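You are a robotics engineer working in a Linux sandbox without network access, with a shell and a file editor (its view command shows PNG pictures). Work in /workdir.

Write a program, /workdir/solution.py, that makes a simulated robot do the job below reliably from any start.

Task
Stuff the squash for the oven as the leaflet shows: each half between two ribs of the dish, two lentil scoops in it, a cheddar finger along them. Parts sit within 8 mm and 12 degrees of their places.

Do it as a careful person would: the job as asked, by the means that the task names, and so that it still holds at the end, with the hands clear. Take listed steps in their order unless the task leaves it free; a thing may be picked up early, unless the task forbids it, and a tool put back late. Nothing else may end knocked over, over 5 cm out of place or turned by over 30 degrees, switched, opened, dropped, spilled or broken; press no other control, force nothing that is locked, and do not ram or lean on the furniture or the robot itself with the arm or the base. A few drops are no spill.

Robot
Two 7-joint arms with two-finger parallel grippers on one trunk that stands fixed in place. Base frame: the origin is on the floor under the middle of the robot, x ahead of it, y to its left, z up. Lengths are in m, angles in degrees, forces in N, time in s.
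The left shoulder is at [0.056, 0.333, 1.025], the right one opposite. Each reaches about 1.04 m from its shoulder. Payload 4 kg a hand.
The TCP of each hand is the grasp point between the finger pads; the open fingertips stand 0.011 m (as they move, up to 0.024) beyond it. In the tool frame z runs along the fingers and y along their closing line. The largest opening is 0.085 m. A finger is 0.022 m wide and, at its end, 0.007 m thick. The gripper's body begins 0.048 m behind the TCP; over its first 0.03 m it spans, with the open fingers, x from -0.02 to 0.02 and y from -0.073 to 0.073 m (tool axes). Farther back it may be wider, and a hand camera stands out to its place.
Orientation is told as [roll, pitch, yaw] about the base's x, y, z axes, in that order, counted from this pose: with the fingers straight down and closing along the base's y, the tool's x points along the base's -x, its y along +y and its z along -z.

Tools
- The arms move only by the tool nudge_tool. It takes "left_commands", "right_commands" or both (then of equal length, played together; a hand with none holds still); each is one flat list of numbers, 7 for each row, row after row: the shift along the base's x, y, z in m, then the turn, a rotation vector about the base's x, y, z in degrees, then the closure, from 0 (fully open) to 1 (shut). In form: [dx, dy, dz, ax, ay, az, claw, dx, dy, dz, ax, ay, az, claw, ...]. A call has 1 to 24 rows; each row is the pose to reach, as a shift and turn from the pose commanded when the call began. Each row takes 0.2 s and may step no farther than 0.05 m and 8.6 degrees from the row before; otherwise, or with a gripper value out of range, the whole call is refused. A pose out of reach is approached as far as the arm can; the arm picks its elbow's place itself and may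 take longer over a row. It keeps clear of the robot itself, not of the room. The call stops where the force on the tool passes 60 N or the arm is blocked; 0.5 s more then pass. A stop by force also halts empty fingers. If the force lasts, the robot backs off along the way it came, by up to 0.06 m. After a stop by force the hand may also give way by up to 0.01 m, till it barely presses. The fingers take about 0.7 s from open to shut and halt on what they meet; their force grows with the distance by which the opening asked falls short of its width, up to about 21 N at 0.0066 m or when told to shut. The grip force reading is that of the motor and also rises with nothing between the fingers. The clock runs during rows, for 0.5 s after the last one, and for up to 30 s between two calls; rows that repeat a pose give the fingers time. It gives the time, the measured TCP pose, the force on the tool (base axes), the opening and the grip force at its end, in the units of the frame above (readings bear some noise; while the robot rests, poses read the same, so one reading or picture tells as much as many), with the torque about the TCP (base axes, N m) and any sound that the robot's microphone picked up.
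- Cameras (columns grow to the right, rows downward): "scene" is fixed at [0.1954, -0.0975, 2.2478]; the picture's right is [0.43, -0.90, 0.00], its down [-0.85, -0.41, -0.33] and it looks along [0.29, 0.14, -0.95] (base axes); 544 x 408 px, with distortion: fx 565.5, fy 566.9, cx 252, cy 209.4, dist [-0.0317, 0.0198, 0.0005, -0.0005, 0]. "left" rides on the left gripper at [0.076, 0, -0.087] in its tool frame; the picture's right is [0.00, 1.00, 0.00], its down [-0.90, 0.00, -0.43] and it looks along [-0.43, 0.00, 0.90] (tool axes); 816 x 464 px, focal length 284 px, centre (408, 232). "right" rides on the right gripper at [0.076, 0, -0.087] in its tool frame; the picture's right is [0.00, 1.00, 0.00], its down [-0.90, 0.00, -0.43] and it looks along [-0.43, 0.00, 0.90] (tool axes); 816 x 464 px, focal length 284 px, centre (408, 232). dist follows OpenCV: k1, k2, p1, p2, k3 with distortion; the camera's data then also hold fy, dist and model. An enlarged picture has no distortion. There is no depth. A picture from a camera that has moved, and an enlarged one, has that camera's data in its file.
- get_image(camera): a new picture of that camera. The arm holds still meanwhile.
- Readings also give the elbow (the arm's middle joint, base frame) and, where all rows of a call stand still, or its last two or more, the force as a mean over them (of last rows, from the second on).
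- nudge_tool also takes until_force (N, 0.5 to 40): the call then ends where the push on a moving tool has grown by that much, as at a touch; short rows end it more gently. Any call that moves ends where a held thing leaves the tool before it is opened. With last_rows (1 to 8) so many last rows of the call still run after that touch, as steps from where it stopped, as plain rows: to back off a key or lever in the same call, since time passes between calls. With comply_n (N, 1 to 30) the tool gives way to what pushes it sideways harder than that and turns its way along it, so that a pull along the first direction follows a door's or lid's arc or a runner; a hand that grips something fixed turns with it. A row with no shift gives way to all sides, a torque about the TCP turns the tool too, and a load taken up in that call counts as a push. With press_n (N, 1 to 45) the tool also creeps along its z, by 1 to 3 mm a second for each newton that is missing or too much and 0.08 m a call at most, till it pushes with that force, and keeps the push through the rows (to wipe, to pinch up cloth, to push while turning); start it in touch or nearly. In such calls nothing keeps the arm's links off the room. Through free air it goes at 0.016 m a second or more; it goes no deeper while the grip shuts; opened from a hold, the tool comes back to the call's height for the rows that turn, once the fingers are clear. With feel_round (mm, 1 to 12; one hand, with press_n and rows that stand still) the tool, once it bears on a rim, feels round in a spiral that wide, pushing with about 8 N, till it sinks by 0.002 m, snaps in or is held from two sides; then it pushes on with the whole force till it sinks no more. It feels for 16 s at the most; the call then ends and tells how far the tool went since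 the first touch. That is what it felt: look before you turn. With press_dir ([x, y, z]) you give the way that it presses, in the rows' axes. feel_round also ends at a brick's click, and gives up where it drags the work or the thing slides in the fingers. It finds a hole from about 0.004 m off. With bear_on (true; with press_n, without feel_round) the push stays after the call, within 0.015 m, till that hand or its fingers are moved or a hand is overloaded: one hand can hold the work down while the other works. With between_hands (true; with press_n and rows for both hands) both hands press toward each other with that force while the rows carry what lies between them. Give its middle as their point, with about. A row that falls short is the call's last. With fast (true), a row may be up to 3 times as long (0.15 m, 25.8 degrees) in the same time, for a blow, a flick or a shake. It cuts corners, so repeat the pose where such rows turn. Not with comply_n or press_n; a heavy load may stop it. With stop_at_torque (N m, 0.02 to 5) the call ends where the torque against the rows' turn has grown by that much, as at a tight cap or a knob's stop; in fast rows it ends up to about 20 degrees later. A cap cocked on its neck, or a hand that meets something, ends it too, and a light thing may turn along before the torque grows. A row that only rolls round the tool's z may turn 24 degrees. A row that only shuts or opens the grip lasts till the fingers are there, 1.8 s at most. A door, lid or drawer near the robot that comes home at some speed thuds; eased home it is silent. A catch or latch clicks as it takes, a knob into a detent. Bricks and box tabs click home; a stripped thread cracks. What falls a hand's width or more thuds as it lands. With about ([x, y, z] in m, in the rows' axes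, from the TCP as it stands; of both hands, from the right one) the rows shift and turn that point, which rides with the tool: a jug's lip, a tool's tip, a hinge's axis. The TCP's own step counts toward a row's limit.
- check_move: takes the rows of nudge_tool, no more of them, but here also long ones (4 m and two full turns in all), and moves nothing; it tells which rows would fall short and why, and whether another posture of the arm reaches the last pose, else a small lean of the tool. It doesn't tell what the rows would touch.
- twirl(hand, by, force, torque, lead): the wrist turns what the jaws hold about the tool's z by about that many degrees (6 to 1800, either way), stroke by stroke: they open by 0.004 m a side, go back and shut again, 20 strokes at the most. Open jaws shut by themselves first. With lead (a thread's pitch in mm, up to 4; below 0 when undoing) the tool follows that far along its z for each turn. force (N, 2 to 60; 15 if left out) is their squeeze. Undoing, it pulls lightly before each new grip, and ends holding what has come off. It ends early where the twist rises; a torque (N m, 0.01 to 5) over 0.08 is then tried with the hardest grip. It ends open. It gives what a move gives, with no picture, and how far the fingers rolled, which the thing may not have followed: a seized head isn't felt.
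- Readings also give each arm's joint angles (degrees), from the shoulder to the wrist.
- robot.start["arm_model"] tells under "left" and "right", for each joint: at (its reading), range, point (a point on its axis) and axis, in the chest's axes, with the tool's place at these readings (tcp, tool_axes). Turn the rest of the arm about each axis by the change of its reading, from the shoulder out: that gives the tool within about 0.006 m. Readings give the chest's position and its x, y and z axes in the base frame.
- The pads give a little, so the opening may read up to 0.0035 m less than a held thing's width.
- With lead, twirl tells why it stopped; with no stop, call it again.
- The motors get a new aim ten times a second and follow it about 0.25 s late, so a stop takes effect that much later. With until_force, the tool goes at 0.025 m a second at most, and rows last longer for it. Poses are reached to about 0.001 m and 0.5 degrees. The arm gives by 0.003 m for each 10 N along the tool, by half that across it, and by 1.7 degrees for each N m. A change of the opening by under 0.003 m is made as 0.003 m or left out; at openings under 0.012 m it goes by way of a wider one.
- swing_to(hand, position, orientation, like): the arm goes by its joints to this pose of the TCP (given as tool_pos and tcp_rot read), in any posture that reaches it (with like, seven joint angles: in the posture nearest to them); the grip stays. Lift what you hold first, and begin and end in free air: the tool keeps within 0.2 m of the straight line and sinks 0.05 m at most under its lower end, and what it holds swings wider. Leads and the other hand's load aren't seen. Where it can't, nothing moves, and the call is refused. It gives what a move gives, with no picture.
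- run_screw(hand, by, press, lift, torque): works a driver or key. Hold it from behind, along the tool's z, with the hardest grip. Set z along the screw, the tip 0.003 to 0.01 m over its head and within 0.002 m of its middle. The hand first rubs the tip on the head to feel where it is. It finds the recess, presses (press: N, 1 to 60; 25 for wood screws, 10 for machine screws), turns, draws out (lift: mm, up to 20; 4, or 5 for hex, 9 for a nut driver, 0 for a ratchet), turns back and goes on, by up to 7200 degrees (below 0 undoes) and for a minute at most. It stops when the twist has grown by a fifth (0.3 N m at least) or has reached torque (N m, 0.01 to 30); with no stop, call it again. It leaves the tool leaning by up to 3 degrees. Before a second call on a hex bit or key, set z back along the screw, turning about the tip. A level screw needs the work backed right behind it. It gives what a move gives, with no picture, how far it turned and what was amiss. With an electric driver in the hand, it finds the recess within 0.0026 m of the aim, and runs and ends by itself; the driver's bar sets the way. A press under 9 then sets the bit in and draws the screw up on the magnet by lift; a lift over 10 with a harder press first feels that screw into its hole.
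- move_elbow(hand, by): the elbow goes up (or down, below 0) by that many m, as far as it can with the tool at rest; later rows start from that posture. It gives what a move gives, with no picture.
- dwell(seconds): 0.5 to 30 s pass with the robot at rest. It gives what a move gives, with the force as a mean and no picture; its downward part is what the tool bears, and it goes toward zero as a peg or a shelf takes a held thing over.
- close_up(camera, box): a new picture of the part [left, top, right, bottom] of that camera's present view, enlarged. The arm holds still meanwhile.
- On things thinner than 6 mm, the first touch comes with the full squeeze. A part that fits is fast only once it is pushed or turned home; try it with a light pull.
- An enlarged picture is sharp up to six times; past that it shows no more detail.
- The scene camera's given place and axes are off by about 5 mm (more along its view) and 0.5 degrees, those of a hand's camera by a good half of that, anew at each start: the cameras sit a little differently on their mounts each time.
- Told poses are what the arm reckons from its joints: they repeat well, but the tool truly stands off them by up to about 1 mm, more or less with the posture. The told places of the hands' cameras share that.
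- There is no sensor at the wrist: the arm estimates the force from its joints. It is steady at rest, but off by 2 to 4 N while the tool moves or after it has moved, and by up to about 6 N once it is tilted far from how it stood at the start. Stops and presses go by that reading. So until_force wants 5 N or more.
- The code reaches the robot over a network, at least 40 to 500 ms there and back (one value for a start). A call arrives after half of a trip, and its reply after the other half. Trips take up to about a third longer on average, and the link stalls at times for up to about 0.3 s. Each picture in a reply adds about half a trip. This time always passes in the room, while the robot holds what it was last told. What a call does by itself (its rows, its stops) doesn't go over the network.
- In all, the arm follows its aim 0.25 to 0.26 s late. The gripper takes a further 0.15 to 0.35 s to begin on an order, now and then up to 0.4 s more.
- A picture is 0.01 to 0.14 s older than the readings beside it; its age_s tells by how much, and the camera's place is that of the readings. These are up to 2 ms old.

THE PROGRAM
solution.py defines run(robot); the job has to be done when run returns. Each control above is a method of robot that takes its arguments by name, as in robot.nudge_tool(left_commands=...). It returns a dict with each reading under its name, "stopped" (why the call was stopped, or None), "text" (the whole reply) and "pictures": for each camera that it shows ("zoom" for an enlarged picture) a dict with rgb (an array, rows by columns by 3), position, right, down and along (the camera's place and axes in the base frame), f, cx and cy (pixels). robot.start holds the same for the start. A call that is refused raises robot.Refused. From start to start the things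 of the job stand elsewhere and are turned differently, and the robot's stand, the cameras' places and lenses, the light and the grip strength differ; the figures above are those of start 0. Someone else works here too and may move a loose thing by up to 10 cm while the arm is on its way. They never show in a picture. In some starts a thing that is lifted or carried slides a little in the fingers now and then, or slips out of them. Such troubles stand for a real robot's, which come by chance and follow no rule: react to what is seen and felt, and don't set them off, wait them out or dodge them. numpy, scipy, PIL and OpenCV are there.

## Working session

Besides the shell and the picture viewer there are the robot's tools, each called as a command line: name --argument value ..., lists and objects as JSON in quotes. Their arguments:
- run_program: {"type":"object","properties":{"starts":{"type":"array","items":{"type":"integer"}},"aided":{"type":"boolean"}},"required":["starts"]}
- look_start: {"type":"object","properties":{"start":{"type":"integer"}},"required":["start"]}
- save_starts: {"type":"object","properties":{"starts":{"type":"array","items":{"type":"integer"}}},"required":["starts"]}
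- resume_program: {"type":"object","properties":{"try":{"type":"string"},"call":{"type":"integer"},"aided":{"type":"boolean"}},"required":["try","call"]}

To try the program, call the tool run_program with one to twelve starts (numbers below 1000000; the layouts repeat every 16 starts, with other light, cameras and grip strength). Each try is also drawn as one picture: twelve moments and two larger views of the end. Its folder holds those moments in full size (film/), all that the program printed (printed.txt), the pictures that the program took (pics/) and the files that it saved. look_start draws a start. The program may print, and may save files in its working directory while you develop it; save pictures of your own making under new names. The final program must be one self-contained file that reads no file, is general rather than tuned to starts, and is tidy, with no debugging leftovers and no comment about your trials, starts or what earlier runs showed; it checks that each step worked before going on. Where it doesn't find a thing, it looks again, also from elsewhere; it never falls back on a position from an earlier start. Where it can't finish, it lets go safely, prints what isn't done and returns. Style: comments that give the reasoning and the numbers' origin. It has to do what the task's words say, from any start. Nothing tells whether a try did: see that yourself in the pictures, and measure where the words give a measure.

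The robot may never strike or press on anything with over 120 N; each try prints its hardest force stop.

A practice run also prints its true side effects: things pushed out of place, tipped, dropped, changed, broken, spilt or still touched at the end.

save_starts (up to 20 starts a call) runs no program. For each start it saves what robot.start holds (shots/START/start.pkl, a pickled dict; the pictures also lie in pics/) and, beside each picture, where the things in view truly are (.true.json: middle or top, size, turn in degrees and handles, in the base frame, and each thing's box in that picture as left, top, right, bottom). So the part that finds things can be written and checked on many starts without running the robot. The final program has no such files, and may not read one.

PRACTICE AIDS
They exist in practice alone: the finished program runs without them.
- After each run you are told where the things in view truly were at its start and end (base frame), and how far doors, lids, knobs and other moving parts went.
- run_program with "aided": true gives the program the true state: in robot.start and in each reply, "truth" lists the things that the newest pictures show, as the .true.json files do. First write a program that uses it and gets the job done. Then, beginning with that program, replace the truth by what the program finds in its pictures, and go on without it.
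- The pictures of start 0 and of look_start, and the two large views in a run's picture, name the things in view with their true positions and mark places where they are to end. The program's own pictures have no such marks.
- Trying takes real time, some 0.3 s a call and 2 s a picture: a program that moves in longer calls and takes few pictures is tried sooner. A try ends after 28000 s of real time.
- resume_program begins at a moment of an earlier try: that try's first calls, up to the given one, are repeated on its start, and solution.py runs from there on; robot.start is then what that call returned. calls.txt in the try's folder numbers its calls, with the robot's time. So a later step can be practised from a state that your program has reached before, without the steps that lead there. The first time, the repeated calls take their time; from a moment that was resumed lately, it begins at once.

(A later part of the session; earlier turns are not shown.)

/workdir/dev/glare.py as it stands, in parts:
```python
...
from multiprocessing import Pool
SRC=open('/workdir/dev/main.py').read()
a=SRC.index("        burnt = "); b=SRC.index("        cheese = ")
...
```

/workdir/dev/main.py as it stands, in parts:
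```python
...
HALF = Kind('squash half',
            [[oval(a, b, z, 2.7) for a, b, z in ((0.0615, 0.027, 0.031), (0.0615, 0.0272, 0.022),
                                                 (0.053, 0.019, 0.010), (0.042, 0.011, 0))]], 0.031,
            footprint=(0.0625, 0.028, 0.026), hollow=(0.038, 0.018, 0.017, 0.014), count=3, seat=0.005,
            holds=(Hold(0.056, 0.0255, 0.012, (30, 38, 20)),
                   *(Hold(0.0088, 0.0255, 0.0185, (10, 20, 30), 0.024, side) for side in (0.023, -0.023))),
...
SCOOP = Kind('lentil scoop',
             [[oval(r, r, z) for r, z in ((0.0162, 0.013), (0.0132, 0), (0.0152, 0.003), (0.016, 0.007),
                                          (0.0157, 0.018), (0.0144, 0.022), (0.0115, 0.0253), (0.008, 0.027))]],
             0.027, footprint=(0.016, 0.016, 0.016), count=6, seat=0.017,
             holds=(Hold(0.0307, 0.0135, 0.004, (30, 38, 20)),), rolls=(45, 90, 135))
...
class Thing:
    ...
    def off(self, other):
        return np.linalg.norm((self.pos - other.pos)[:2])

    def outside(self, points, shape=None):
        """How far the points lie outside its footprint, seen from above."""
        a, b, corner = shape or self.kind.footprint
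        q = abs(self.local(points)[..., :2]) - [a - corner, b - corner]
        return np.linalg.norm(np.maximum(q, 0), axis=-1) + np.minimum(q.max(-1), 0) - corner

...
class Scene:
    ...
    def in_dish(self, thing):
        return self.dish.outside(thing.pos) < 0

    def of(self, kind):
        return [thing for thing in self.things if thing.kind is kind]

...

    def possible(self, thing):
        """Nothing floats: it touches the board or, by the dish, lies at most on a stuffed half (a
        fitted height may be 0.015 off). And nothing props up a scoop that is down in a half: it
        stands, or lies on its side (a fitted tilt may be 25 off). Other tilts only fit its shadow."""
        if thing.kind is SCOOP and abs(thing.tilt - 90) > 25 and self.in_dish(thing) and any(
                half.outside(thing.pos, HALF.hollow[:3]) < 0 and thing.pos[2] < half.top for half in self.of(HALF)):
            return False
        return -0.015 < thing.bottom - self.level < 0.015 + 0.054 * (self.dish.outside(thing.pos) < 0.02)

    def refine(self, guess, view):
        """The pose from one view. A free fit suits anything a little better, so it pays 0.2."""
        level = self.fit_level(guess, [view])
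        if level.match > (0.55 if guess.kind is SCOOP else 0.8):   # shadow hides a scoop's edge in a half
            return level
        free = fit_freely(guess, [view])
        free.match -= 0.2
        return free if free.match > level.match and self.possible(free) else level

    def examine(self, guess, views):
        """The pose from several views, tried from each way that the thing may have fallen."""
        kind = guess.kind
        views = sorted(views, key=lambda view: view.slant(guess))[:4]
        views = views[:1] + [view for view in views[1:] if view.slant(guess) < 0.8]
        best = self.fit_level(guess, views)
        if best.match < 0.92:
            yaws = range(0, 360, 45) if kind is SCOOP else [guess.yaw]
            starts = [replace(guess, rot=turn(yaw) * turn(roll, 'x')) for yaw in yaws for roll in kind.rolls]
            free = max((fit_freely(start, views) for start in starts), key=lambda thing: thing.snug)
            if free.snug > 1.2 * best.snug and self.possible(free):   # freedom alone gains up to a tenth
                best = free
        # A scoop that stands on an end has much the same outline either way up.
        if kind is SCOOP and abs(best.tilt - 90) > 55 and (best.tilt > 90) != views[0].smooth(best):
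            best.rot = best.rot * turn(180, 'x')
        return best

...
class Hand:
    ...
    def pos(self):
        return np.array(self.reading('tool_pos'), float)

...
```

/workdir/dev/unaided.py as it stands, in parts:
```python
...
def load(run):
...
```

```bash
cd /workdir && sed -n 760,1060p dev/main.py
```

```text
        yield self.look_down(self.hand, self.scene.dish.pos, 0.16) if self.scene.dish else self.hand.look()
        for y in (0.05, -0.05, -0.3, 0.3):
            yield self.look_down(self.left if y > 0 else self.right, [0.62, y], 0.3)

    def survey(self, again):
        """Find the dish and every part anew; the second time in a row, from other points."""
        scene = self.scene
        overview = next((view for view in self.dish_views() if scene.locate_dish(view)), None)
        if overview is None:
            return False
        scene.things = [thing for thing in scene.things if scene.in_dish(thing)]
        views = [overview]
        for hand in sorted((self.left, self.right), key=lambda hand: hand is not self.hand):
            for y, height in ((0.17, 0.15), (0.29, 0.15), (0.41, 0.15)) if again else ((0.25, 0.23),):
                views.append(self.look_down(hand, scene.area.pos + [0, hand.sign * y, 0], height))
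                scene.update(views[-1])
        if again or any(scene.in_dish(thing) for thing in scene.things):
            slots = [self.look_down(self.hand, seat.pos, 0.10) for seat in scene.places(HALF)[::-self.hand.sign]]
            scene.locate_dish(slots[1])   # by the same camera as the parts in it: its error then cancels
            for view in slots:
                scene.update(view)
            scene.things = distinct([scene.examine(thing, slots) if scene.in_dish(thing) and not scene.covered(thing)
                                     else thing for thing in scene.things])
            views = slots + views
        if scene.stage():
            scene.search(scene.stage(), views)
        return True

    def misses(self, thing):
        return [grasp for other, grasp in self.missed if other.kind is thing.kind and other.off(thing) < 0.01]

    def next_job(self, kind):
        """A part and its place (None: the board). Strays in the dish come first, then the parts nearest
        to it, so that none is carried over another; one that was missed waits. They fill the dish from
        the far end; the cheddar, which lies on both sides, goes to the slots in the order it lies in."""
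        scene = self.scene

        def across(thing):
            return scene.dish.local(thing.pos)[1]

        loose = [thing for thing in scene.of(kind) if thing not in scene.placed(kind)]
        places = sorted(scene.open_places(kind), key=across)
        free = sorted((thing for thing in loose if len(self.misses(thing)) < 4 and not scene.covered(thing)),
                      key=lambda thing: 0.2 * len(self.misses(thing)) - thing.match)[:len(places)]
        for thing in sorted(free, key=lambda t: (not scene.in_dish(t), len(self.misses(t)), scene.dish.outside(t.pos))):
            clear = [place for place in places
                     if all(other.outside(place.points).min() > 0 for other in loose if other is not thing)]
            if scene.in_dish(thing):
                return thing, min(clear, key=thing.off, default=None)
            if kind is CHEDDAR and clear == places:
                return thing, places[sorted(free, key=across).index(thing)]
            if clear:
                return thing, max(clear, key=lambda p: (round(abs(across(p) - across(thing)), 2), p.pos[0]))
        return None

    def ways(self, thing, hold):
        """The headings and leans in which a thing can be gripped: with the width to grip, the lean
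        that stands it up, and the tilt left then. A cheddar on its edge is turned by its ends."""
        kind, askew = thing.kind, thing.tilt > ASKEW
        step = {HALF: 180, SCOOP: 15, CHEDDAR: 90}[kind]
        give = max(np.ptp(kind.ring[:, 1]) - hold.width, 0)   # a scoop feels narrower than it looks
        for heading in np.arange(-180, 181, step) + (0 if kind is SCOOP else thing.yaw):
            if abs(heading) > 105:   # farther round, the wrist would be beyond the thing
                continue
            usual = not askew and (kind is SCOOP or abs(fold(heading - thing.yaw)) < 45)
            width = hold.width if usual or kind is HALF else np.ptp(turn(-heading).apply(thing.points)[:, 1]) - give
            up = turn(-heading).apply(thing.rot.apply(UP))
            pitch = np.degrees(np.arctan2(up[0], up[2])) if askew else 0
            for lean in sorted({*hold.leans, *LEANS}):
                end_lean = np.clip(lean + pitch, LEANS[0], LEANS[-1])
                tilt_left = np.degrees(np.arccos(np.clip(turn(lean - end_lean, 'y').apply(up)[2], -1, 1)))
                yield heading, lean, width, end_lean, tilt_left, usual and lean in hold.leans

    def grasps(self, thing, hold, place):
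        """Every grasp that has room, with a cost. The costs rank what is given up first where it
        is tight: heading, then lean and opening, then depth, and last the margin for the fingers."""
        scene, top = self.scene, thing.top
        obstacles = [scene.dish] + [other for other in scene.things if other is not thing and other.off(thing) < 0.15]
        waist = thing.at([0, hold.side, hold.waist - thing.kind.height / 2])
        if hold.side and waist[2] < thing.pos[2]:   # the lower wall of a half that has rolled over
            return
        lowest = hold.low + (waist[2] - hold.waist if hold.side else max(thing.bottom, scene.level))
        for heading, lean, width, end_lean, tilt_left, direct in self.ways(thing, hold):
            rot, direct = attitude(heading, lean), direct and place is not None
            tcp = partial(grip_point, waist, heading=heading, lean=lean, gap=width)
            for share, margin in product((1, 0.65, 0.43), (0.004, 0.001, -0.002)):
                opening = width + share * hold.spare
                fingers = rot.apply(gripper_points(round(width, 3), round(opening, 3)))
                level = lowest + scene.lift(tcp(lowest) + fingers, obstacles, margin)
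                if level > lowest:
                    level += scene.lift(tcp(level) + fingers, obstacles, margin)
                if level > top - 0.0035 or opening > FULL_OPENING:
                    continue
                # A grip that ends above the waist only just holds: it needs steep fingers, and no turn.
                weak = level > waist[2]
                cost = abs(heading) / 90 + 2.1 * (1 - share) + 200 * (level - lowest) + 500 * (0.004 - margin)
                cost += 800 * (level - waist[2]) + abs(lean) / 20 if weak else 0
                # A wall is the poorer hold, except on a half that has rolled: its belly slides from the pads.
                cost += 3 - tilt_left / 4 if hold.side else 0
                if direct:
                    cost += 0.6 * hold.leans.index(lean)
                else:
                    cost += 3 + (thing.tilt if weak else tilt_left) / 15 + abs(lean - hold.leans[0]) / 200
                offset, let_go_lean = rot.inv().apply(thing.pos - tcp(level)), lean if weak else end_lean
                for hand in (self.left, self.right):
                    yield cost, Grasp(hand, hold, heading, lean, let_go_lean, offset, width, opening, direct)

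    def plan(self, thing, place):
        """The cheapest grasp within reach: best with the hand on that side, and unlike any that failed."""
        missed, beside = self.misses(thing), thing.pos[1] - self.scene.area.pos[1]

        def price(option):
            cost, grasp = option
            hand = grasp.hand
            failures = sum(2 + (abs(old.heading - grasp.heading) + abs(old.lean - grasp.lean) < 20)
                           for old in missed if old and old.hold is grasp.hold)
            return (cost + failures + 10 * max(0, -hand.sign * beside) + 0.2 * (hand is not self.hand)
                    + 0.3 * (grasp.heading * hand.sign > 0))

        options = [option for hold in thing.kind.holds for option in self.grasps(thing, hold, place)]
        for _, grasp in sorted(options, key=price):
            poses = [grasp.pose(thing.pos + 0.07 * UP)] + ([grasp.pose(place.pos, place.yaw)] if grasp.direct else [])
            if all(grasp.hand.reaches(*pose) for pose in poses):
                return grasp
        return None

    def inspect(self, thing):
        """Look at a part from above, and from three sides too unless it plainly lies flat on the
        board. Gives it as it is now (None if it has gone) and the view from above."""
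        scene = self.scene
        hand = self.hand if scene.in_dish(thing) else self.left if thing.pos[1] > scene.area.pos[1] else self.right
        above = self.look_down(hand, thing.pos, 0.10)
        scene.update(above)
        thing = min((other for other in scene.of(thing.kind) if other.off(thing) < 0.025), key=thing.off, default=None)
        if thing and (scene.in_dish(thing) or thing.match < 0.95 or thing.kind is SCOOP and above.smooth(thing)):
            sides = [self.look_down(hand, thing.pos + [x, y, 0], 0.10) for x, y in ((0, 0.08), (-0.07, 0), (0, -0.08))]
            scene.things.remove(thing)
            thing = scene.examine(thing, [above] + sides)
            scene.things.append(thing)
        return thing, above

    def pick(self, sought, place):
        """Grip a part. Gives the grasp and the part as it was gripped, or None."""
        scene = self.scene
        thing, above = self.inspect(sought)
        if thing and thing in scene.placed(thing.kind):
            scene.passed.append(thing)
            return None
        grasp = self.plan(thing, place) if thing else None
        self.missed.append((thing or sought, grasp))   # until it is in the hand
        if grasp is None:
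            return None
        # A last look with the fingers 0.012 over all that is near, in case it has just been moved.
        hand, (pos, rot) = self.use(grasp.hand), grasp.pose(thing.pos)
        tops = [other.top for other in scene.things + [scene.dish] if other.outside(thing.pos) < 0.045]
        tips = (pos + rot.apply(gripper_points(grasp.width)))[:, 2].min()
        pos = pos + (max(tops) + 0.012 - tips) * UP
        if not hand.travel(pos, rot, max(self.safe_height, pos[2]), grasp.opening):
            return None
        near = hand.look()
        close, both = fit(thing, [near]), fit(thing, [above, near], height=0.01)
        if not grasp.direct:   # the views from all round told its pose better than this one can
            close = replace(thing, match=close.match + 0.2)
        if close.match < 0.4 or close.off(thing) > 0.008:
            return None
        if thing.tilt < 1 and abs(thing.bottom - scene.level) < 0.002 and abs(both.bottom - scene.level) < 0.005:
            scene.levels.append(both.bottom - 0.0005)   # each part on the board tells its height anew
            scene.level = np.median(scene.levels)
            close.pos[2] = scene.level + thing.kind.height / 2
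        if thing.kind is not SCOOP:
            grasp.heading += fold(close.yaw - thing.yaw)
        if hand.lower(*grasp.pose(close.pos)) > (0.003 if grasp.direct else 0.006) or not hand.take_hold(grasp.width):
            return None
        scene.things.remove(thing)
        self.missed.pop()
        return grasp, close

    def sight(self, place, view):
        """Find what a held part is to go on, in the same view as the part: errors then cancel."""
        if place.kind is HALF:
            return self.scene.locate_dish(view)
        half = min(self.scene.of(HALF), key=place.off)
        again = fit(half, [view])
        if again.match > 0.6:
            half.pos, half.rot = again.pos, again.rot
        return again.match > 0.6

    def deliver(self, grasp, held, place):
        """Carry a part (held is its pose in the tool frame) to its place, and let it down there."""
        scene, hand, kind = self.scene, grasp.hand, held.kind
        pos, rot = grasp.pose(place.pos, place.yaw)
        if not hand.move((np.r_[pos[:2], hand.pos[2]], rot), step=0.025):
            return False
        fingers, floor = gripper_points(grasp.width, grasp.width + LET_GO), 0
        for lowered in (False, True):
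            view = hand.look()
            if not (hand.holds() and (self.sight(place, view) or lowered)):
                return False
            place = min(scene.places(kind), key=place.off)
            # It may have slid in the fingers. Too little of a scoop shows to tell its height.
            expected = Thing(kind, hand.pos + hand.rot.apply(held.pos), hand.rot * held.rot)
            seen, slid = fit(expected, [view]), fit(expected, [view], height=0.01)
            if kind is not SCOOP and slid.pos[2] < seen.pos[2] - 0.003:
                seen = slid
            if seen.match > 0.4:
                held = Thing(kind, hand.rot.inv().apply(seen.pos - hand.pos), hand.rot.inv() * seen.rot)
                held.pos[1] = grasp.offset[1]   # sideways, the pads place it better than a picture does
            skew = 0 if kind is SCOOP else fold(place.yaw - replace(held, rot=hand.rot * held.rot).yaw)
            rot = turn(skew) * hand.rot
            pos = place.pos + 0.001 * UP - rot.apply(held.pos)
            # The hollow is too narrow for the fingers, so a scoop is let go just over the rim.
            obstacles = [thing for thing in scene.things if thing.off(place) < 0.12] + [scene.dish]
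            pos[2] = max(pos[2] + scene.lift(pos + rot.apply(fingers), obstacles, 0.001), floor)
            if np.linalg.norm(pos - hand.pos) > 0.0012 and hand.lower(pos, rot) > 0.012:
                return False
            if hand.pos[2] > pos[2] + 0.002:   # it touched down early: take the push off it again
                floor = hand.pos[2] + 0.002
        return True

    def lay_aside(self, grasp, held):
        """Put a held part down on a free spot of the board, turned as near to upright as the hand
        can; from there it falls level. The board's middle line is 0.022 before that of the dish."""
        scene, hand = self.scene, grasp.hand
        carry, rot = attitude(0, grasp.lean), attitude(0, grasp.end_lean)
        part = rot.apply(held.points)
        shape = np.r_[part, rot.apply(gripper_points(min(grasp.width + LET_GO, FULL_OPENING)))]
        shape = shape[shape[:, 2] < shape[:, 2].min() + 0.05]
        spots = [scene.area.at([x - 0.022, side * y, 0]) - part.mean(0)
                 for x in (0, -0.04, 0.03) for side in (1, -1) for y in np.arange(0.18, 0.365, 0.01)]
        spots = [np.r_[spot[:2], scene.level + 0.002 - shape[:, 2].min()] for spot in spots]

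        def merit(pos):
            room = min(thing.outside(pos + shape).min() for thing in scene.things + [scene.dish])
            return hand.reaches(pos, rot), min(room, 0.015) - 0.03 * np.linalg.norm(pos - hand.pos)

        pos = max(spots, key=merit)
        over = np.r_[pos[:2], hand.pos[2]]
        # It is turned only over the spot if the arm can do that, so that a slip ends on the board.
        if hand.move((over, carry if hand.reaches(over, carry) else rot), (over, rot), step=0.025) or hand.holds():
            hand.lower(pos, rot)
        hand.grip(grasp.width + LET_GO)

    def transfer(self, thing, place):
        """Move one part, and tell whether it was then seen to sit in its place."""
        scene, kind = self.scene, thing.kind
        picked = self.pick(thing, place)
        if picked is None:
            return False
        grasp, part = picked
        hand = grasp.hand
        held = Thing(kind, hand.rot.inv().apply(part.pos - hand.pos), hand.rot.inv() * part.rot)
        # Carried low, so that it doesn't fall far: 0.011 over the tallest thing.
        tallest = max(other.top for other in scene.things + [scene.dish])
        height = hand.pos[2] + max(tallest + 0.011 - part.bottom, 0.02)
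        if not (hand.rise(height, step=0.012) and hand.holds() and grasp.direct and self.deliver(grasp, held, place)):
            if hand.holds():
                hand.rise(height, step=0.012)
                self.lay_aside(grasp, held)
            return False
        hand.grip(grasp.width + LET_GO)
        place = min(scene.places(kind), key=place.off)
        scene.things.append(replace(place))
        view = self.look_down(hand, min(scene.places(HALF), key=place.off).pos, 0.10)
        scene.locate_dish(view)
        scene.update(view)
        return scene.occupant(min(scene.places(kind), key=place.off)) is not None

    def work(self):
        """Survey, then move parts until a step of the leaflet is through or something is amiss."""
        self.prepare()
        idle = 0
        for _ in range(ROUNDS):
            if not self.survey(again=idle > 0) or self.scene.stage() is None:
                return
            kind = self.scene.stage()
            job = self.next_job(kind)
            idle = 0 if job else idle + 1
            if idle > 1:
                return
            while job and self.transfer(*job) and self.scene.stage() is kind:
                job = self.next_job(kind)


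def run(robot):
    cook = Cook(robot)
    cook.work()
    for hand in (cook.hand, cook.left, cook.right):
        hand.rest()
    scene = cook.scene
    if scene.dish is None:
        print('Nothing is done: the dish was not found.')
        return
    undone = [f'{len(scene.open_places(kind))} x {kind.name}' for kind in PARTS if scene.open_places(kind)]
    print('Not in place: ' + ', '.join(undone) if undone else 'All three halves are stuffed.')
```

```bash
cd /workdir && python3 - <<'EOF'
p='dev/main.py'
s=open(p).read()
old=s[s.index("    def possible(self, thing):"):s.index("    def refine(self, guess, view):")]
new='''    def nested(self, thing):
        """Whether it is a scoop down in the hollow of a half in the dish."""
        return thing.kind is SCOOP and self.in_dish(thing) and any(
            half.outside(thing.pos, HALF.hollow[:3]) < 0 and thing.pos[2] < half.top for half in self.of(HALF))

    def possible(self, thing):
        """Nothing sinks or floats: it touches the board or, by the dish, lies at most on a stuffed
        half. A fitted height may be 0.015 off."""
        lowest, highest = SCOOP.seat * self.nested(thing), 0.054 * (self.dish.outside(thing.pos) < 0.02)
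        return lowest - 0.015 < thing.bottom - self.level < highest + 0.015

'''
s=s.replace(old,new)
old='''            if free.snug > 1.2 * best.snug and self.possible(free):   # freedom alone gains up to a tenth
                best = free
'''
new='''            # Freedom alone gains up to a tenth. In a hollow it gains up to four tenths, since an
            # upright scoop with its shadow has the outline of one that leans.
            gain = 1.4 if self.nested(free) and abs(free.tilt - 90) > 25 else 1.2
            if free.snug > gain * best.snug and self.possible(free):
                best = free
'''
assert old in s
s=s.replace(old,new)
open(p,'w').write(s)
EOF
awk 'length>120' dev/main.py; python3 -c "import ast;ast.parse(open('dev/main.py').read())"; cat dev/tiltstat.py; cat dev/replay.py | head -60; ls tries 2>/dev/null | tail -5; ls
```

```text
"""level against free fits for scoops in the dish, with the truth"""
import sys,glob,re,pickle; sys.path.insert(0,'/workdir/dev')
from rp import *
cv2.setNumThreads(1)
part=int(sys.argv[1]); rng=np.random.default_rng(part)
runs=sorted(sum((glob.glob('/workdir/runs/%s*/log.txt'%p) for p in sys.argv[2:]),[]))[::-1][part%2::2]
rows=[]
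for lg in runs:
    run=lg.split('/')[-2]
    try: F=views(lg.replace('log.txt','out.pkl'))
    except Exception as e: print(run,'skip',e); continue
    for line in open(lg):
        m=re.match(r'(\d+) \d+s (survey|inspect) ',line)
        if not m or '<scoop' not in line: continue
        n=int(m[1]); prev=[f for f in F if f['n']<=n]
        fs=prev[-3:] if m[2]=='survey' else prev[-4:]
        if len(fs)<3 or any(abs(f['pos'][2]-0.86)>0.01 or f['gap']<0.08 for f in fs): continue
        T={}
        for f in fs:
            for t in truths(f): T[(t.kind.name,*np.round(t.pos,2))]=t
        T=distinct(list(T.values()))
        dish=[t for t in T if t.kind is DISH]
        if not dish: continue
        sc=Scene(); sc.dish=dish[0]; sc.area=dish[0]
        V=None
        for t in T:
            if t.kind is not SCOOP or not sc.in_dish(t): continue
            if any(c.kind is CHEDDAR and c.outside(t.pos)<0.008 for c in T): continue
            V=V or [f['mk']() for f in fs]
            if min(v.slant(t) for v in V)>0.45: continue
            sc.level=0.76+rng.normal(0,0.0008)
            vs=sorted(V,key=lambda v:v.slant(t))[:4]; vs=vs[:1]+[v for v in vs[1:] if v.slant(t)<0.8]
            guess=sc.refine(sc.resting(SCOOP,t.pos+rng.normal(0,0.001,3),0,True),vs[0])
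            lev=sc.fit_level(guess,vs)
            starts=[replace(guess,rot=turn(y)*turn(r,'x')) for y in range(0,360,45) for r in SCOOP.rolls]
            free=max((fit_freely(s,vs) for s in starts),key=lambda x:x.snug)
            half=min([h for h in T if h.kind is HALF],key=t.off,default=None)
            rows.append(dict(run=run,n=n,what=m[2],tt=t.tt,tz=t.pos[2],tpos=t.pos,loc=half.local(t.pos) if half else None,nv=len(vs),level=sc.level,
                 lm=lev.match,ls=lev.snug,lpos=lev.pos,fm=free.match,fs=free.snug,ft=free.tilt,fpos=free.pos,fb=free.bottom,
                 hl=half.local(lev.pos) if half else None))
    print(run,len(rows),flush=True)
    pickle.dump(rows,open('/tmp/tilt%d.pkl'%part,'wb'))
"""replay.py run call : feeds the recorded replies to the run's own solution.py up to a call, leaves `cook`"""
import sys,pickle,numpy as np
def replay(run,n,src=None):
    O=pickle.load(open('/workdir/runs/%s/out.pkl'%run,'rb'))
    code=open(src or '/workdir/runs/%s/solution.py'%run).read().split('# ---------------------------------------------------------------- development only')[0]
    import types; m=types.ModuleType('sol'); sys.modules['sol']=m; exec(code,m.__dict__)
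    class Stop(Exception): pass
    class R:
        start=O[0]; Refused=RuntimeError; i=0
        def __getattr__(s,k):
            def g(**kw):
                if R.i>=n: raise Stop
                R.i+=1; r=dict(O[R.i]); assert r['call']==k,(R.i,k,r['call'])
                if k=='nudge_tool':
                    key=[a for a in kw if a.endswith('commands')][0]
                    if len(r['args'][key])!=len(kw[key]) or abs(r['args'][key][-1]-kw[key][-1])>0.05: r['stopped']=r['stopped'] or 'FAKE DROP'
                return r
            return g
    cook=m.Cook(R())
    try: cook.work()
    except Stop: pass
    return m,cook,O
dev
pics
runs
shots
solution.py
start0
```

```bash
cd /workdir && ls /tmp/tilt*.pkl; python3 - <<'EOF'
import pickle,glob,numpy as np
R=sum((pickle.load(open(p,'rb')) for p in glob.glob('/tmp/tilt?.pkl')),[])
print(len(R))
for r in R:
    if r['tt']>9 and r['loc'] is not None and abs(r['loc'][1])<0.018 and r['tz']<0.797:
        print(r['run'],r['n'],'true tilt %.0f z %.3f'%(r['tt'],r['tz']),'fit tilt %.0f bottom %.4f gain %.2f lm %.2f'%(r['ft'],r['fb']-r['level'],r['fs']/r['ls'],r['lm']))
ok=[r for r in R if r['tt']<=9 and r['loc'] is not None and abs(r['loc'][1])<0.01]
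bad=[r for r in ok if r['lm']<0.92 and r['fs']>(1.4 if abs(r['ft']-90)>25 else 1.2)*r['ls'] and r['fb']-r['level']>0.002]
print(len(ok),len(bad))
for r in bad: print(r['run'],r['n'],'fit tilt %.0f bottom %.4f gain %.2f lm %.2f'%(r['ft'],r['fb']-r['level'],r['fs']/r['ls'],r['lm']))
EOF
```

```text
/tmp/tilt0.pkl
/tmp/tilt1.pkl
/tmp/tilt2.pkl
/tmp/tilt3.pkl
2065
034_start79 160 true tilt 88 z 0.793 fit tilt 85 bottom 0.0173 gain 1.40 lm 0.53
034_start79 168 true tilt 88 z 0.793 fit tilt 87 bottom 0.0181 gain 1.79 lm 0.48
034_start79 265 true tilt 88 z 0.792 fit tilt 84 bottom 0.0160 gain 1.50 lm 0.60
034_start79 273 true tilt 88 z 0.792 fit tilt 83 bottom 0.0148 gain 1.38 lm 0.61
023_start59 218 true tilt 88 z 0.792 fit tilt 85 bottom 0.0176 gain 1.35 lm 0.70
023_start59 226 true tilt 88 z 0.792 fit tilt 90 bottom 0.0176 gain 1.45 lm 0.67
023_start59 407 true tilt 88 z 0.792 fit tilt 78 bottom 0.0164 gain 1.54 lm 0.76
023_start59 415 true tilt 88 z 0.792 fit tilt 82 bottom 0.0192 gain 1.82 lm 0.59
023_start55 240 true tilt 88 z 0.792 fit tilt 87 bottom 0.0169 gain 1.55 lm 0.57
023_start55 248 true tilt 88 z 0.792 fit tilt 88 bottom 0.0160 gain 1.63 lm 0.65
023_start55 331 true tilt 88 z 0.792 fit tilt 81 bottom 0.0161 gain 1.31 lm 0.76
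023_start55 339 true tilt 88 z 0.792 fit tilt 85 bottom 0.0163 gain 1.45 lm 0.69
023_start55 390 true tilt 88 z 0.792 fit tilt 85 bottom 0.0169 gain 1.40 lm 0.73
023_start55 398 true tilt 88 z 0.792 fit tilt 86 bottom 0.0154 gain 1.45 lm 0.76
022_start42 224 true tilt 88 z 0.792 fit tilt 82 bottom 0.0174 gain 1.63 lm 0.59
022_start42 232 true tilt 88 z 0.792 fit tilt 84 bottom 0.0157 gain 1.40 lm 0.72
020_start41 224 true tilt 88 z 0.792 fit tilt 86 bottom 0.0150 gain 1.16 lm 0.75
020_start41 232 true tilt 88 z 0.792 fit tilt 89 bottom 0.0155 gain 1.46 lm 0.60
020_start41 427 true tilt 88 z 0.793 fit tilt 90 bottom 0.0172 gain 1.44 lm 0.71
020_start41 435 true tilt 88 z 0.793 fit tilt 79 bottom 0.0154 gain 1.41 lm 0.65
020_start41 453 true tilt 88 z 0.793 fit tilt 90 bottom 0.0161 gain 1.49 lm 0.70
020_start41 461 true tilt 88 z 0.793 fit tilt 79 bottom 0.0143 gain 1.38 lm 0.70
020_start41 479 true tilt 88 z 0.793 fit tilt 91 bottom 0.0173 gain 1.44 lm 0.71
020_start41 487 true tilt 88 z 0.793 fit tilt 78 bottom 0.0146 gain 1.48 lm 0.68
020_start41 513 true tilt 88 z 0.792 fit tilt 90 bottom 0.0175 gain 1.45 lm 0.68
020_start41 521 true tilt 88 z 0.792 fit tilt 78 bottom 0.0152 gain 1.46 lm 0.64
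020_start41 547 true tilt 88 z 0.792 fit tilt 89 bottom 0.0157 gain 1.36 lm 0.72
020_start41 555 true tilt 88 z 0.792 fit tilt 79 bottom 0.0150 gain 1.36 lm 0.70
020_start41 582 true tilt 88 z 0.792 fit tilt 87 bottom 0.0163 gain 1.50 lm 0.73
020_start41 590 true tilt 88 z 0.792 fit tilt 83 bottom 0.0149 gain 1.37 lm 0.69
020_start41 618 true tilt 88 z 0.792 fit tilt 86 bottom 0.0155 gain 1.50 lm 0.74
020_start41 640 true tilt 88 z 0.792 fit tilt 87 bottom 0.0164 gain 1.51 lm 0.75
019_start47 412 true tilt 126 z 0.794 fit tilt 110 bottom 0.0163 gain 1.40 lm 0.69
019_start47 443 true tilt 126 z 0.794 fit tilt 110 bottom 0.0159 gain 1.40 lm 0.71
019_start47 443 true tilt 85 z 0.795 fit tilt 85 bottom 0.0191 gain 1.63 lm 0.73
019_start47 456 true tilt 126 z 0.794 fit tilt 109 bottom 0.0169 gain 1.40 lm 0.74
019_start47 456 true tilt 85 z 0.795 fit tilt 82 bottom 0.0166 gain 1.50 lm 0.76
019_start45 289 true tilt 88 z 0.792 fit tilt 89 bottom 0.0180 gain 1.31 lm 0.76
019_start45 345 true tilt 88 z 0.792 fit tilt 85 bottom 0.0168 gain 1.27 lm 0.74
019_start45 369 true tilt 88 z 0.792 fit tilt 84 bottom 0.0153 gain 1.17 lm 0.75
019_start45 396 true tilt 88 z 0.792 fit tilt 89 bottom 0.0150 gain 1.22 lm 0.73
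019_start45 409 true tilt 88 z 0.792 fit tilt 78 bottom 0.0174 gain 1.31 lm 0.70
019_start45 435 true tilt 88 z 0.792 fit tilt 83 bottom 0.0143 gain 1.19 lm 0.75
019_start45 461 true tilt 88 z 0.792 fit tilt 80 bottom 0.0158 gain 1.20 lm 0.75
019_start45 487 true tilt 88 z 0.792 fit tilt 89 bottom 0.0154 gain 1.21 lm 0.75
019_start45 500 true tilt 88 z 0.792 fit tilt 80 bottom 0.0147 gain 1.22 lm 0.76
019_start43 206 true tilt 88 z 0.792 fit tilt 87 bottom 0.0149 gain 1.35 lm 0.71
019_start43 233 true tilt 88 z 0.792 fit tilt 87 bottom 0.0166 gain 1.57 lm 0.72
019_start43 259 true tilt 88 z 0.792 fit tilt 88 bottom 0.0163 gain 1.47 lm 0.73
019_start43 285 true tilt 88 z 0.792 fit tilt 89 bottom 0.0158 gain 1.46 lm 0.71
019_start43 311 true tilt 88 z 0.792 fit tilt 92 bottom 0.0154 gain 1.42 lm 0.68
019_start43 361 true tilt 90 z 0.792 fit tilt 86 bottom 0.0147 gain 1.29 lm 0.35
019_start43 361 true tilt 90 z 0.792 fit tilt 88 bottom 0.0163 gain 1.15 lm 0.59
019_start43 389 true tilt 89 z 0.792 fit tilt 82 bottom 0.0146 gain 1.53 lm 0.35
019_start43 389 true tilt 91 z 0.792 fit tilt 94 bottom 0.0162 gain 1.29 lm 0.59
019_start43 410 true tilt 89 z 0.792 fit tilt 90 bottom 0.0152 gain 1.33 lm 0.35
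019_start43 410 true tilt 91 z 0.792 fit tilt 89 bottom 0.0168 gain 1.25 lm 0.58
019_start43 436 true tilt 89 z 0.792 fit tilt 85 bottom 0.0160 gain 1.58 lm 0.35
019_start43 436 true tilt 91 z 0.792 fit tilt 92 bottom 0.0175 gain 1.48 lm 0.54
019_start43 466 true tilt 89 z 0.792 fit tilt 74 bottom 0.0140 gain 1.34 lm 0.35
019_start43 466 true tilt 91 z 0.792 fit tilt 103 bottom 0.0154 gain 1.17 lm 0.57
019_start43 466 true tilt 88 z 0.792 fit tilt 92 bottom 0.0152 gain 1.40 lm 0.69
019_start43 479 true tilt 89 z 0.792 fit tilt 85 bottom 0.0147 gain 1.45 lm 0.37
019_start43 479 true tilt 91 z 0.792 fit tilt 90 bottom 0.0164 gain 1.29 lm 0.60
019_start43 479 true tilt 88 z 0.792 fit tilt 71 bottom 0.0142 gain 1.41 lm 0.64
019_start41 185 true tilt 180 z 0.790 fit tilt 155 bottom 0.0136 gain 1.30 lm 0.77
019_start41 185 true tilt 88 z 0.792 fit tilt 81 bottom 0.0169 gain 1.42 lm 0.75
019_start41 209 true tilt 180 z 0.790 fit tilt 172 bottom 0.0142 gain 1.12 lm 0.80
019_start41 209 true tilt 88 z 0.792 fit tilt 80 bottom 0.0149 gain 1.31 lm 0.73
019_start41 240 true tilt 180 z 0.790 fit tilt 6 bottom 0.0205 gain 1.27 lm 0.75
019_start41 240 true tilt 88 z 0.792 fit tilt 80 bottom 0.0159 gain 1.23 lm 0.74
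019_start41 240 true tilt 100 z 0.793 fit tilt 98 bottom 0.0167 gain 1.42 lm 0.55
019_start41 262 true tilt 180 z 0.790 fit tilt 5 bottom 0.0187 gain 1.12 lm 0.84
019_start41 262 true tilt 88 z 0.792 fit tilt 92 bottom 0.0150 gain 1.29 lm 0.74
019_start41 262 true tilt 100 z 0.793 fit tilt 95 bottom 0.0152 gain 1.39 lm 0.62
019_start41 303 true tilt 180 z 0.790 fit tilt 176 bottom 0.0169 gain 1.37 lm 0.69
019_start41 303 true tilt 88 z 0.792 fit tilt 90 bottom 0.0170 gain 1.42 lm 0.71
019_start41 303 true tilt 100 z 0.793 fit tilt 99 bottom 0.0157 gain 1.45 lm 0.60
019_start41 332 true tilt 180 z 0.790 fit tilt 173 bottom 0.0150 gain 1.13 lm 0.82
019_start41 332 true tilt 88 z 0.792 fit tilt 81 bottom 0.0147 gain 1.23 lm 0.73
019_start41 345 true tilt 180 z 0.790 fit tilt 5 bottom 0.0188 gain 1.13 lm 0.78
019_start41 345 true tilt 88 z 0.792 fit tilt 79 bottom 0.0151 gain 1.23 lm 0.77
044_start91 565 true tilt 56 z 0.796 fit tilt 59 bottom 0.0175 gain 1.58 lm 0.70
044_start91 573 true tilt 56 z 0.796 fit tilt 54 bottom 0.0164 gain 1.46 lm 0.68
044_start91 602 true tilt 57 z 0.795 fit tilt 50 bottom 0.0171 gain 1.70 lm 0.57
044_start91 624 true tilt 57 z 0.795 fit tilt 48 bottom 0.0193 gain 1.97 lm 0.54
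044_start91 632 true tilt 57 z 0.795 fit tilt 51 bottom 0.0162 gain 1.72 lm 0.63
044_start91 645 true tilt 57 z 0.795 fit tilt 49 bottom 0.0165 gain 1.81 lm 0.56
044_start91 667 true tilt 57 z 0.795 fit tilt 47 bottom 0.0181 gain 1.94 lm 0.56
043_start90 99 true tilt 88 z 0.792 fit tilt 83 bottom 0.0174 gain 1.75 lm 0.60
043_start90 107 true tilt 88 z 0.792 fit tilt 87 bottom 0.0166 gain 1.53 lm 0.72
043_start90 242 true tilt 88 z 0.792 fit tilt 86 bottom 0.0130 gain 1.55 lm 0.79
043_start90 250 true tilt 88 z 0.792 fit tilt 83 bottom 0.0137 gain 1.37 lm 0.74
043_start90 400 true tilt 88 z 0.791 fit tilt 86 bottom 0.0152 gain 1.36 lm 0.72
043_start90 408 true tilt 88 z 0.791 fit tilt 84 bottom 0.0145 gain 1.47 lm 0.69
043_start90 495 true tilt 88 z 0.792 fit tilt 85 bottom 0.0121 gain 1.37 lm 0.72
043_start90 503 true tilt 88 z 0.792 fit tilt 87 bottom 0.0146 gain 1.19 lm 0.73
043_start90 530 true tilt 88 z 0.792 fit tilt 85 bottom 0.0120 gain 1.38 lm 0.68
043_start90 538 true tilt 88 z 0.792 fit tilt 86 bottom 0.0132 gain 1.22 lm 0.73
043_start90 565 true tilt 88 z 0.792 fit tilt 85 bottom 0.0140 gain 1.38 lm 0.73
043_start90 573 true tilt 88 z 0.792 fit tilt 86 bottom 0.0140 gain 1.23 lm 0.74
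043_start90 600 true tilt 88 z 0.792 fit tilt 85 bottom 0.0145 gain 1.42 lm 0.74
043_start90 608 true tilt 88 z 0.792 fit tilt 85 bottom 0.0138 gain 1.19 lm 0.71
043_start90 635 true tilt 88 z 0.792 fit tilt 88 bottom 0.0140 gain 1.40 lm 0.71
043_start90 643 true tilt 88 z 0.792 fit tilt 86 bottom 0.0143 gain 1.25 lm 0.72
043_start90 670 true tilt 88 z 0.792 fit tilt 87 bottom 0.0155 gain 1.44 lm 0.72
043_start90 672 true tilt 88 z 0.792 fit tilt 87 bottom 0.0140 gain 1.39 lm 0.72
043_start90 745 true tilt 88 z 0.792 fit tilt 85 bottom 0.0140 gain 1.35 lm 0.77
043_start90 767 true tilt 88 z 0.792 fit tilt 88 bottom 0.0141 gain 1.36 lm 0.76
039_start86 317 true tilt 88 z 0.792 fit tilt 77 bottom 0.0150 gain 1.18 lm 0.82
039_start86 325 true tilt 88 z 0.792 fit tilt 82 bottom 0.0147 gain 1.27 lm 0.77
034_start78 238 true tilt 180 z 0.790 fit tilt 168 bottom 0.0162 gain 1.29 lm 0.66
034_start78 246 true tilt 180 z 0.790 fit tilt 10 bottom 0.0175 gain 1.15 lm 0.76
034_start78 336 true tilt 180 z 0.790 fit tilt 176 bottom 0.0163 gain 1.28 lm 0.72
034_start78 344 true tilt 180 z 0.790 fit tilt 170 bottom 0.0170 gain 1.39 lm 0.64
034_start78 363 true tilt 180 z 0.790 fit tilt 5 bottom 0.0185 gain 1.17 lm 0.71
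034_start78 371 true tilt 180 z 0.790 fit tilt 9 bottom 0.0184 gain 1.23 lm 0.70
022_start41 320 true tilt 88 z 0.792 fit tilt 87 bottom 0.0139 gain 1.28 lm 0.79
022_start41 328 true tilt 88 z 0.792 fit tilt 84 bottom 0.0151 gain 1.38 lm 0.72
020_start42 403 true tilt 88 z 0.792 fit tilt 89 bottom 0.0162 gain 1.33 lm 0.75
020_start42 411 true tilt 88 z 0.792 fit tilt 84 bottom 0.0173 gain 1.59 lm 0.64
020_start40 580 true tilt 88 z 0.792 fit tilt 86 bottom 0.0149 gain 1.50 lm 0.72
020_start40 588 true tilt 88 z 0.792 fit tilt 82 bottom 0.0131 gain 1.38 lm 0.73
020_start40 613 true tilt 88 z 0.792 fit tilt 85 bottom 0.0179 gain 1.77 lm 0.65
020_start40 621 true tilt 88 z 0.792 fit tilt 84 bottom 0.0156 gain 1.45 lm 0.68
020_start40 646 true tilt 88 z 0.792 fit tilt 87 bottom 0.0151 gain 1.47 lm 0.75
020_start40 654 true tilt 88 z 0.792 fit tilt 86 bottom 0.0161 gain 1.34 lm 0.70
020_start40 679 true tilt 88 z 0.792 fit tilt 86 bottom 0.0173 gain 1.83 lm 0.68
020_start40 687 true tilt 88 z 0.792 fit tilt 82 bottom 0.0168 gain 1.52 lm 0.70
020_start40 709 true tilt 88 z 0.792 fit tilt 86 bottom 0.0137 gain 1.40 lm 0.74
020_start40 717 true tilt 88 z 0.792 fit tilt 86 bottom 0.0147 gain 1.32 lm 0.72
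019_start46 119 true tilt 89 z 0.792 fit tilt 86 bottom 0.0154 gain 1.32 lm 0.86
019_start46 206 true tilt 88 z 0.792 fit tilt 86 bottom 0.0150 gain 1.31 lm 0.85
019_start46 225 true tilt 88 z 0.792 fit tilt 86 bottom 0.0151 gain 1.30 lm 0.87
019_start46 255 true tilt 88 z 0.792 fit tilt 86 bottom 0.0148 gain 1.26 lm 0.83
019_start46 311 true tilt 88 z 0.792 fit tilt 84 bottom 0.0176 gain 1.23 lm 0.76
019_start46 338 true tilt 88 z 0.792 fit tilt 84 bottom 0.0160 gain 1.23 lm 0.79
019_start46 351 true tilt 88 z 0.792 fit tilt 86 bottom 0.0153 gain 1.29 lm 0.84
019_start46 377 true tilt 88 z 0.792 fit tilt 85 bottom 0.0146 gain 1.21 lm 0.82
019_start46 403 true tilt 88 z 0.792 fit tilt 77 bottom 0.0154 gain 1.23 lm 0.81
019_start46 416 true tilt 88 z 0.792 fit tilt 84 bottom 0.0160 gain 1.21 lm 0.77
019_start46 442 true tilt 88 z 0.792 fit tilt 85 bottom 0.0146 gain 1.22 lm 0.86
019_start46 455 true tilt 88 z 0.792 fit tilt 84 bottom 0.0152 gain 1.20 lm 0.79
019_start46 479 true tilt 132 z 0.795 fit tilt 113 bottom 0.0193 gain 1.62 lm 0.70
019_start46 500 true tilt 132 z 0.795 fit tilt 113 bottom 0.0194 gain 1.43 lm 0.70
019_start44 218 true tilt 100 z 0.793 fit tilt 93 bottom 0.0168 gain 1.56 lm 0.60
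019_start44 248 true tilt 100 z 0.793 fit tilt 94 bottom 0.0164 gain 1.49 lm 0.62
019_start44 274 true tilt 88 z 0.792 fit tilt 89 bottom 0.0160 gain 1.38 lm 0.72
019_start44 312 true tilt 88 z 0.792 fit tilt 89 bottom 0.0165 gain 1.47 lm 0.65
019_start44 312 true tilt 88 z 0.792 fit tilt 85 bottom 0.0144 gain 1.38 lm 0.76
019_start44 391 true tilt 88 z 0.792 fit tilt 88 bottom 0.0163 gain 1.49 lm 0.61
019_start44 391 true tilt 88 z 0.792 fit tilt 93 bottom 0.0158 gain 1.43 lm 0.75
019_start44 413 true tilt 88 z 0.792 fit tilt 86 bottom 0.0158 gain 1.49 lm 0.59
019_start44 413 true tilt 88 z 0.792 fit tilt 94 bottom 0.0147 gain 1.30 lm 0.82
044_start93 230 true tilt 100 z 0.793 fit tilt 106 bottom 0.0149 gain 1.43 lm 0.75
044_start93 238 true tilt 100 z 0.793 fit tilt 87 bottom 0.0173 gain 1.31 lm 0.68
044_start93 414 true tilt 88 z 0.792 fit tilt 84 bottom 0.0169 gain 1.52 lm 0.69
044_start93 422 true tilt 88 z 0.792 fit tilt 81 bottom 0.0142 gain 1.37 lm 0.76
044_start93 487 true tilt 88 z 0.792 fit tilt 89 bottom 0.0149 gain 1.29 lm 0.80
044_start93 495 true tilt 88 z 0.792 fit tilt 80 bottom 0.0151 gain 1.34 lm 0.70
044_start93 554 true tilt 129 z 0.793 fit tilt 67 bottom 0.0121 gain 1.06 lm 0.74
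044_start93 562 true tilt 129 z 0.793 fit tilt 116 bottom 0.0155 gain 1.15 lm 0.63
044_start93 641 true tilt 129 z 0.793 fit tilt 117 bottom 0.0148 gain 1.25 lm 0.63
044_start93 645 true tilt 129 z 0.793 fit tilt 117 bottom 0.0142 gain 1.27 lm 0.63
044_start93 673 true tilt 129 z 0.793 fit tilt 118 bottom 0.0149 gain 1.28 lm 0.63
044_start93 694 true tilt 129 z 0.793 fit tilt 119 bottom 0.0179 gain 1.45 lm 0.59
044_start93 717 true tilt 129 z 0.793 fit tilt 117 bottom 0.0169 gain 1.45 lm 0.62
044_start93 814 true tilt 129 z 0.793 fit tilt 117 bottom 0.0161 gain 1.34 lm 0.65
044_start93 875 true tilt 129 z 0.793 fit tilt 117 bottom 0.0150 gain 1.37 lm 0.65
044_start93 904 true tilt 129 z 0.793 fit tilt 116 bottom 0.0153 gain 1.26 lm 0.58
044_start93 939 true tilt 129 z 0.793 fit tilt 114 bottom 0.0164 gain 1.26 lm 0.55
044_start93 947 true tilt 129 z 0.793 fit tilt 118 bottom 0.0161 gain 1.31 lm 0.57
044_start93 960 true tilt 129 z 0.793 fit tilt 116 bottom 0.0157 gain 1.34 lm 0.64
044_start93 995 true tilt 129 z 0.793 fit tilt 117 bottom 0.0173 gain 1.49 lm 0.58
044_start93 1028 true tilt 129 z 0.793 fit tilt 118 bottom 0.0158 gain 1.28 lm 0.58
1730 5
034_start78 583 fit tilt 80 bottom 0.0146 gain 1.22 lm 0.58
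024_start72 182 fit tilt 176 bottom 0.0166 gain 1.43 lm 0.71
022_start44 201 fit tilt 177 bottom 0.0306 gain 3.85 lm 0.27
022_start44 209 fit tilt 175 bottom 0.0320 gain 4.07 lm 0.28
020_start42 653 fit tilt 34 bottom 0.0164 gain 1.48 lm 0.57
```

```bash
cd /workdir && python3 - <<'EOF'
import pickle,glob,numpy as np
R=sum((pickle.load(open(p,'rb')) for p in glob.glob('/tmp/tilt?.pkl')),[])
ok=[r for r in R if r['tt']<=9 and r['loc'] is not None and abs(r['loc'][1])<0.01]
tr=[r for r in R if 9<r['tt']<170 and r['loc'] is not None and abs(r['loc'][1])<0.018 and r['tz']<0.797]
for lim in (25,30,33,36):
    f=lambda r: r['lm']<0.92 and r['fs']>(1.4 if abs(r['ft']-90)>lim else 1.2)*r['ls'] and r['fb']-r['level']>0.002
    print(lim,'false',sum(map(f,ok)),len(ok),'true found',sum(map(f,tr)),len(tr))
print(sorted(round(r['ft']) for r in ok if r['lm']<0.92 and r['fs']>1.2*r['ls']))
EOF
```

```text
25 false 5 1730 true found 142 162
30 false 5 1730 true found 151 162
33 false 5 1730 true found 151 162
36 false 5 1730 true found 151 162
[8, 11, 12, 12, 13, 13, 13, 13, 13, 13, 14, 14, 15, 15, 16, 17, 18, 20, 21, 25, 28, 28, 31, 34, 42, 80, 130, 142, 143, 150, 151, 153, 156, 161, 162, 163, 164, 164, 164, 165, 166, 166, 166, 169, 170, 170, 171, 172, 174, 175, 175, 175, 176, 176, 176, 177]
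```

```bash
cd /workdir && sed -i 's/self.nested(free) and abs(free.tilt - 90) > 25 else 1.2/self.nested(free) and abs(free.tilt - 90) > 33 else 1.2/' dev/main.py && python3 - <<'EOF'
p='/workdir/dev/main.py'
s=open(p).read()
old='''            # Freedom alone gains up to a tenth. In a hollow it gains up to four tenths, since an
            # upright scoop with its shadow has the outline of one that leans.
'''
new='''            # Freedom alone gains up to a tenth. In a hollow it gains up to four tenths, since an
            # upright scoop with its shadow looks like one that leans (but not like one on its side).
'''
assert old in s
open(p,'w').write(s.replace(old,new))
EOF
cp dev/main.py dev/main_v5d.py && cp dev/main.py solution.py && awk 'length>120' solution.py; python3 -c "import solution" && grep -n "gain" solution.py
```

```text
477:            # Freedom alone gains up to a tenth. In a hollow it gains up to four tenths, since an
479:            gain = 1.4 if self.nested(free) and abs(free.tilt - 90) > 33 else 1.2
480:            if free.snug > gain * best.snug and self.possible(free):
506:            again = self.refine(thing, view)
507:            if again.seen < 0.45:
509:            elif again.match > 0.4:
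510:                found.append(again)
751:            # From here the camera sees the cloth and the dish, and the pads against the floor.
769:    def survey(self, again):
778:            for y, height in ((0.17, 0.15), (0.29, 0.15), (0.41, 0.15)) if again else ((0.25, 0.23),):
781:        if again or any(scene.in_dish(thing) for thing in scene.things):
947:        again = fit(half, [view])
948:        if again.match > 0.6:
949:            half.pos, half.rot = again.pos, again.rot
950:        return again.match > 0.6
980:            if hand.pos[2] > pos[2] + 0.002:   # it touched down early: take the push off it again
1037:            if not self.survey(again=idle > 0) or self.scene.stage() is None:
```

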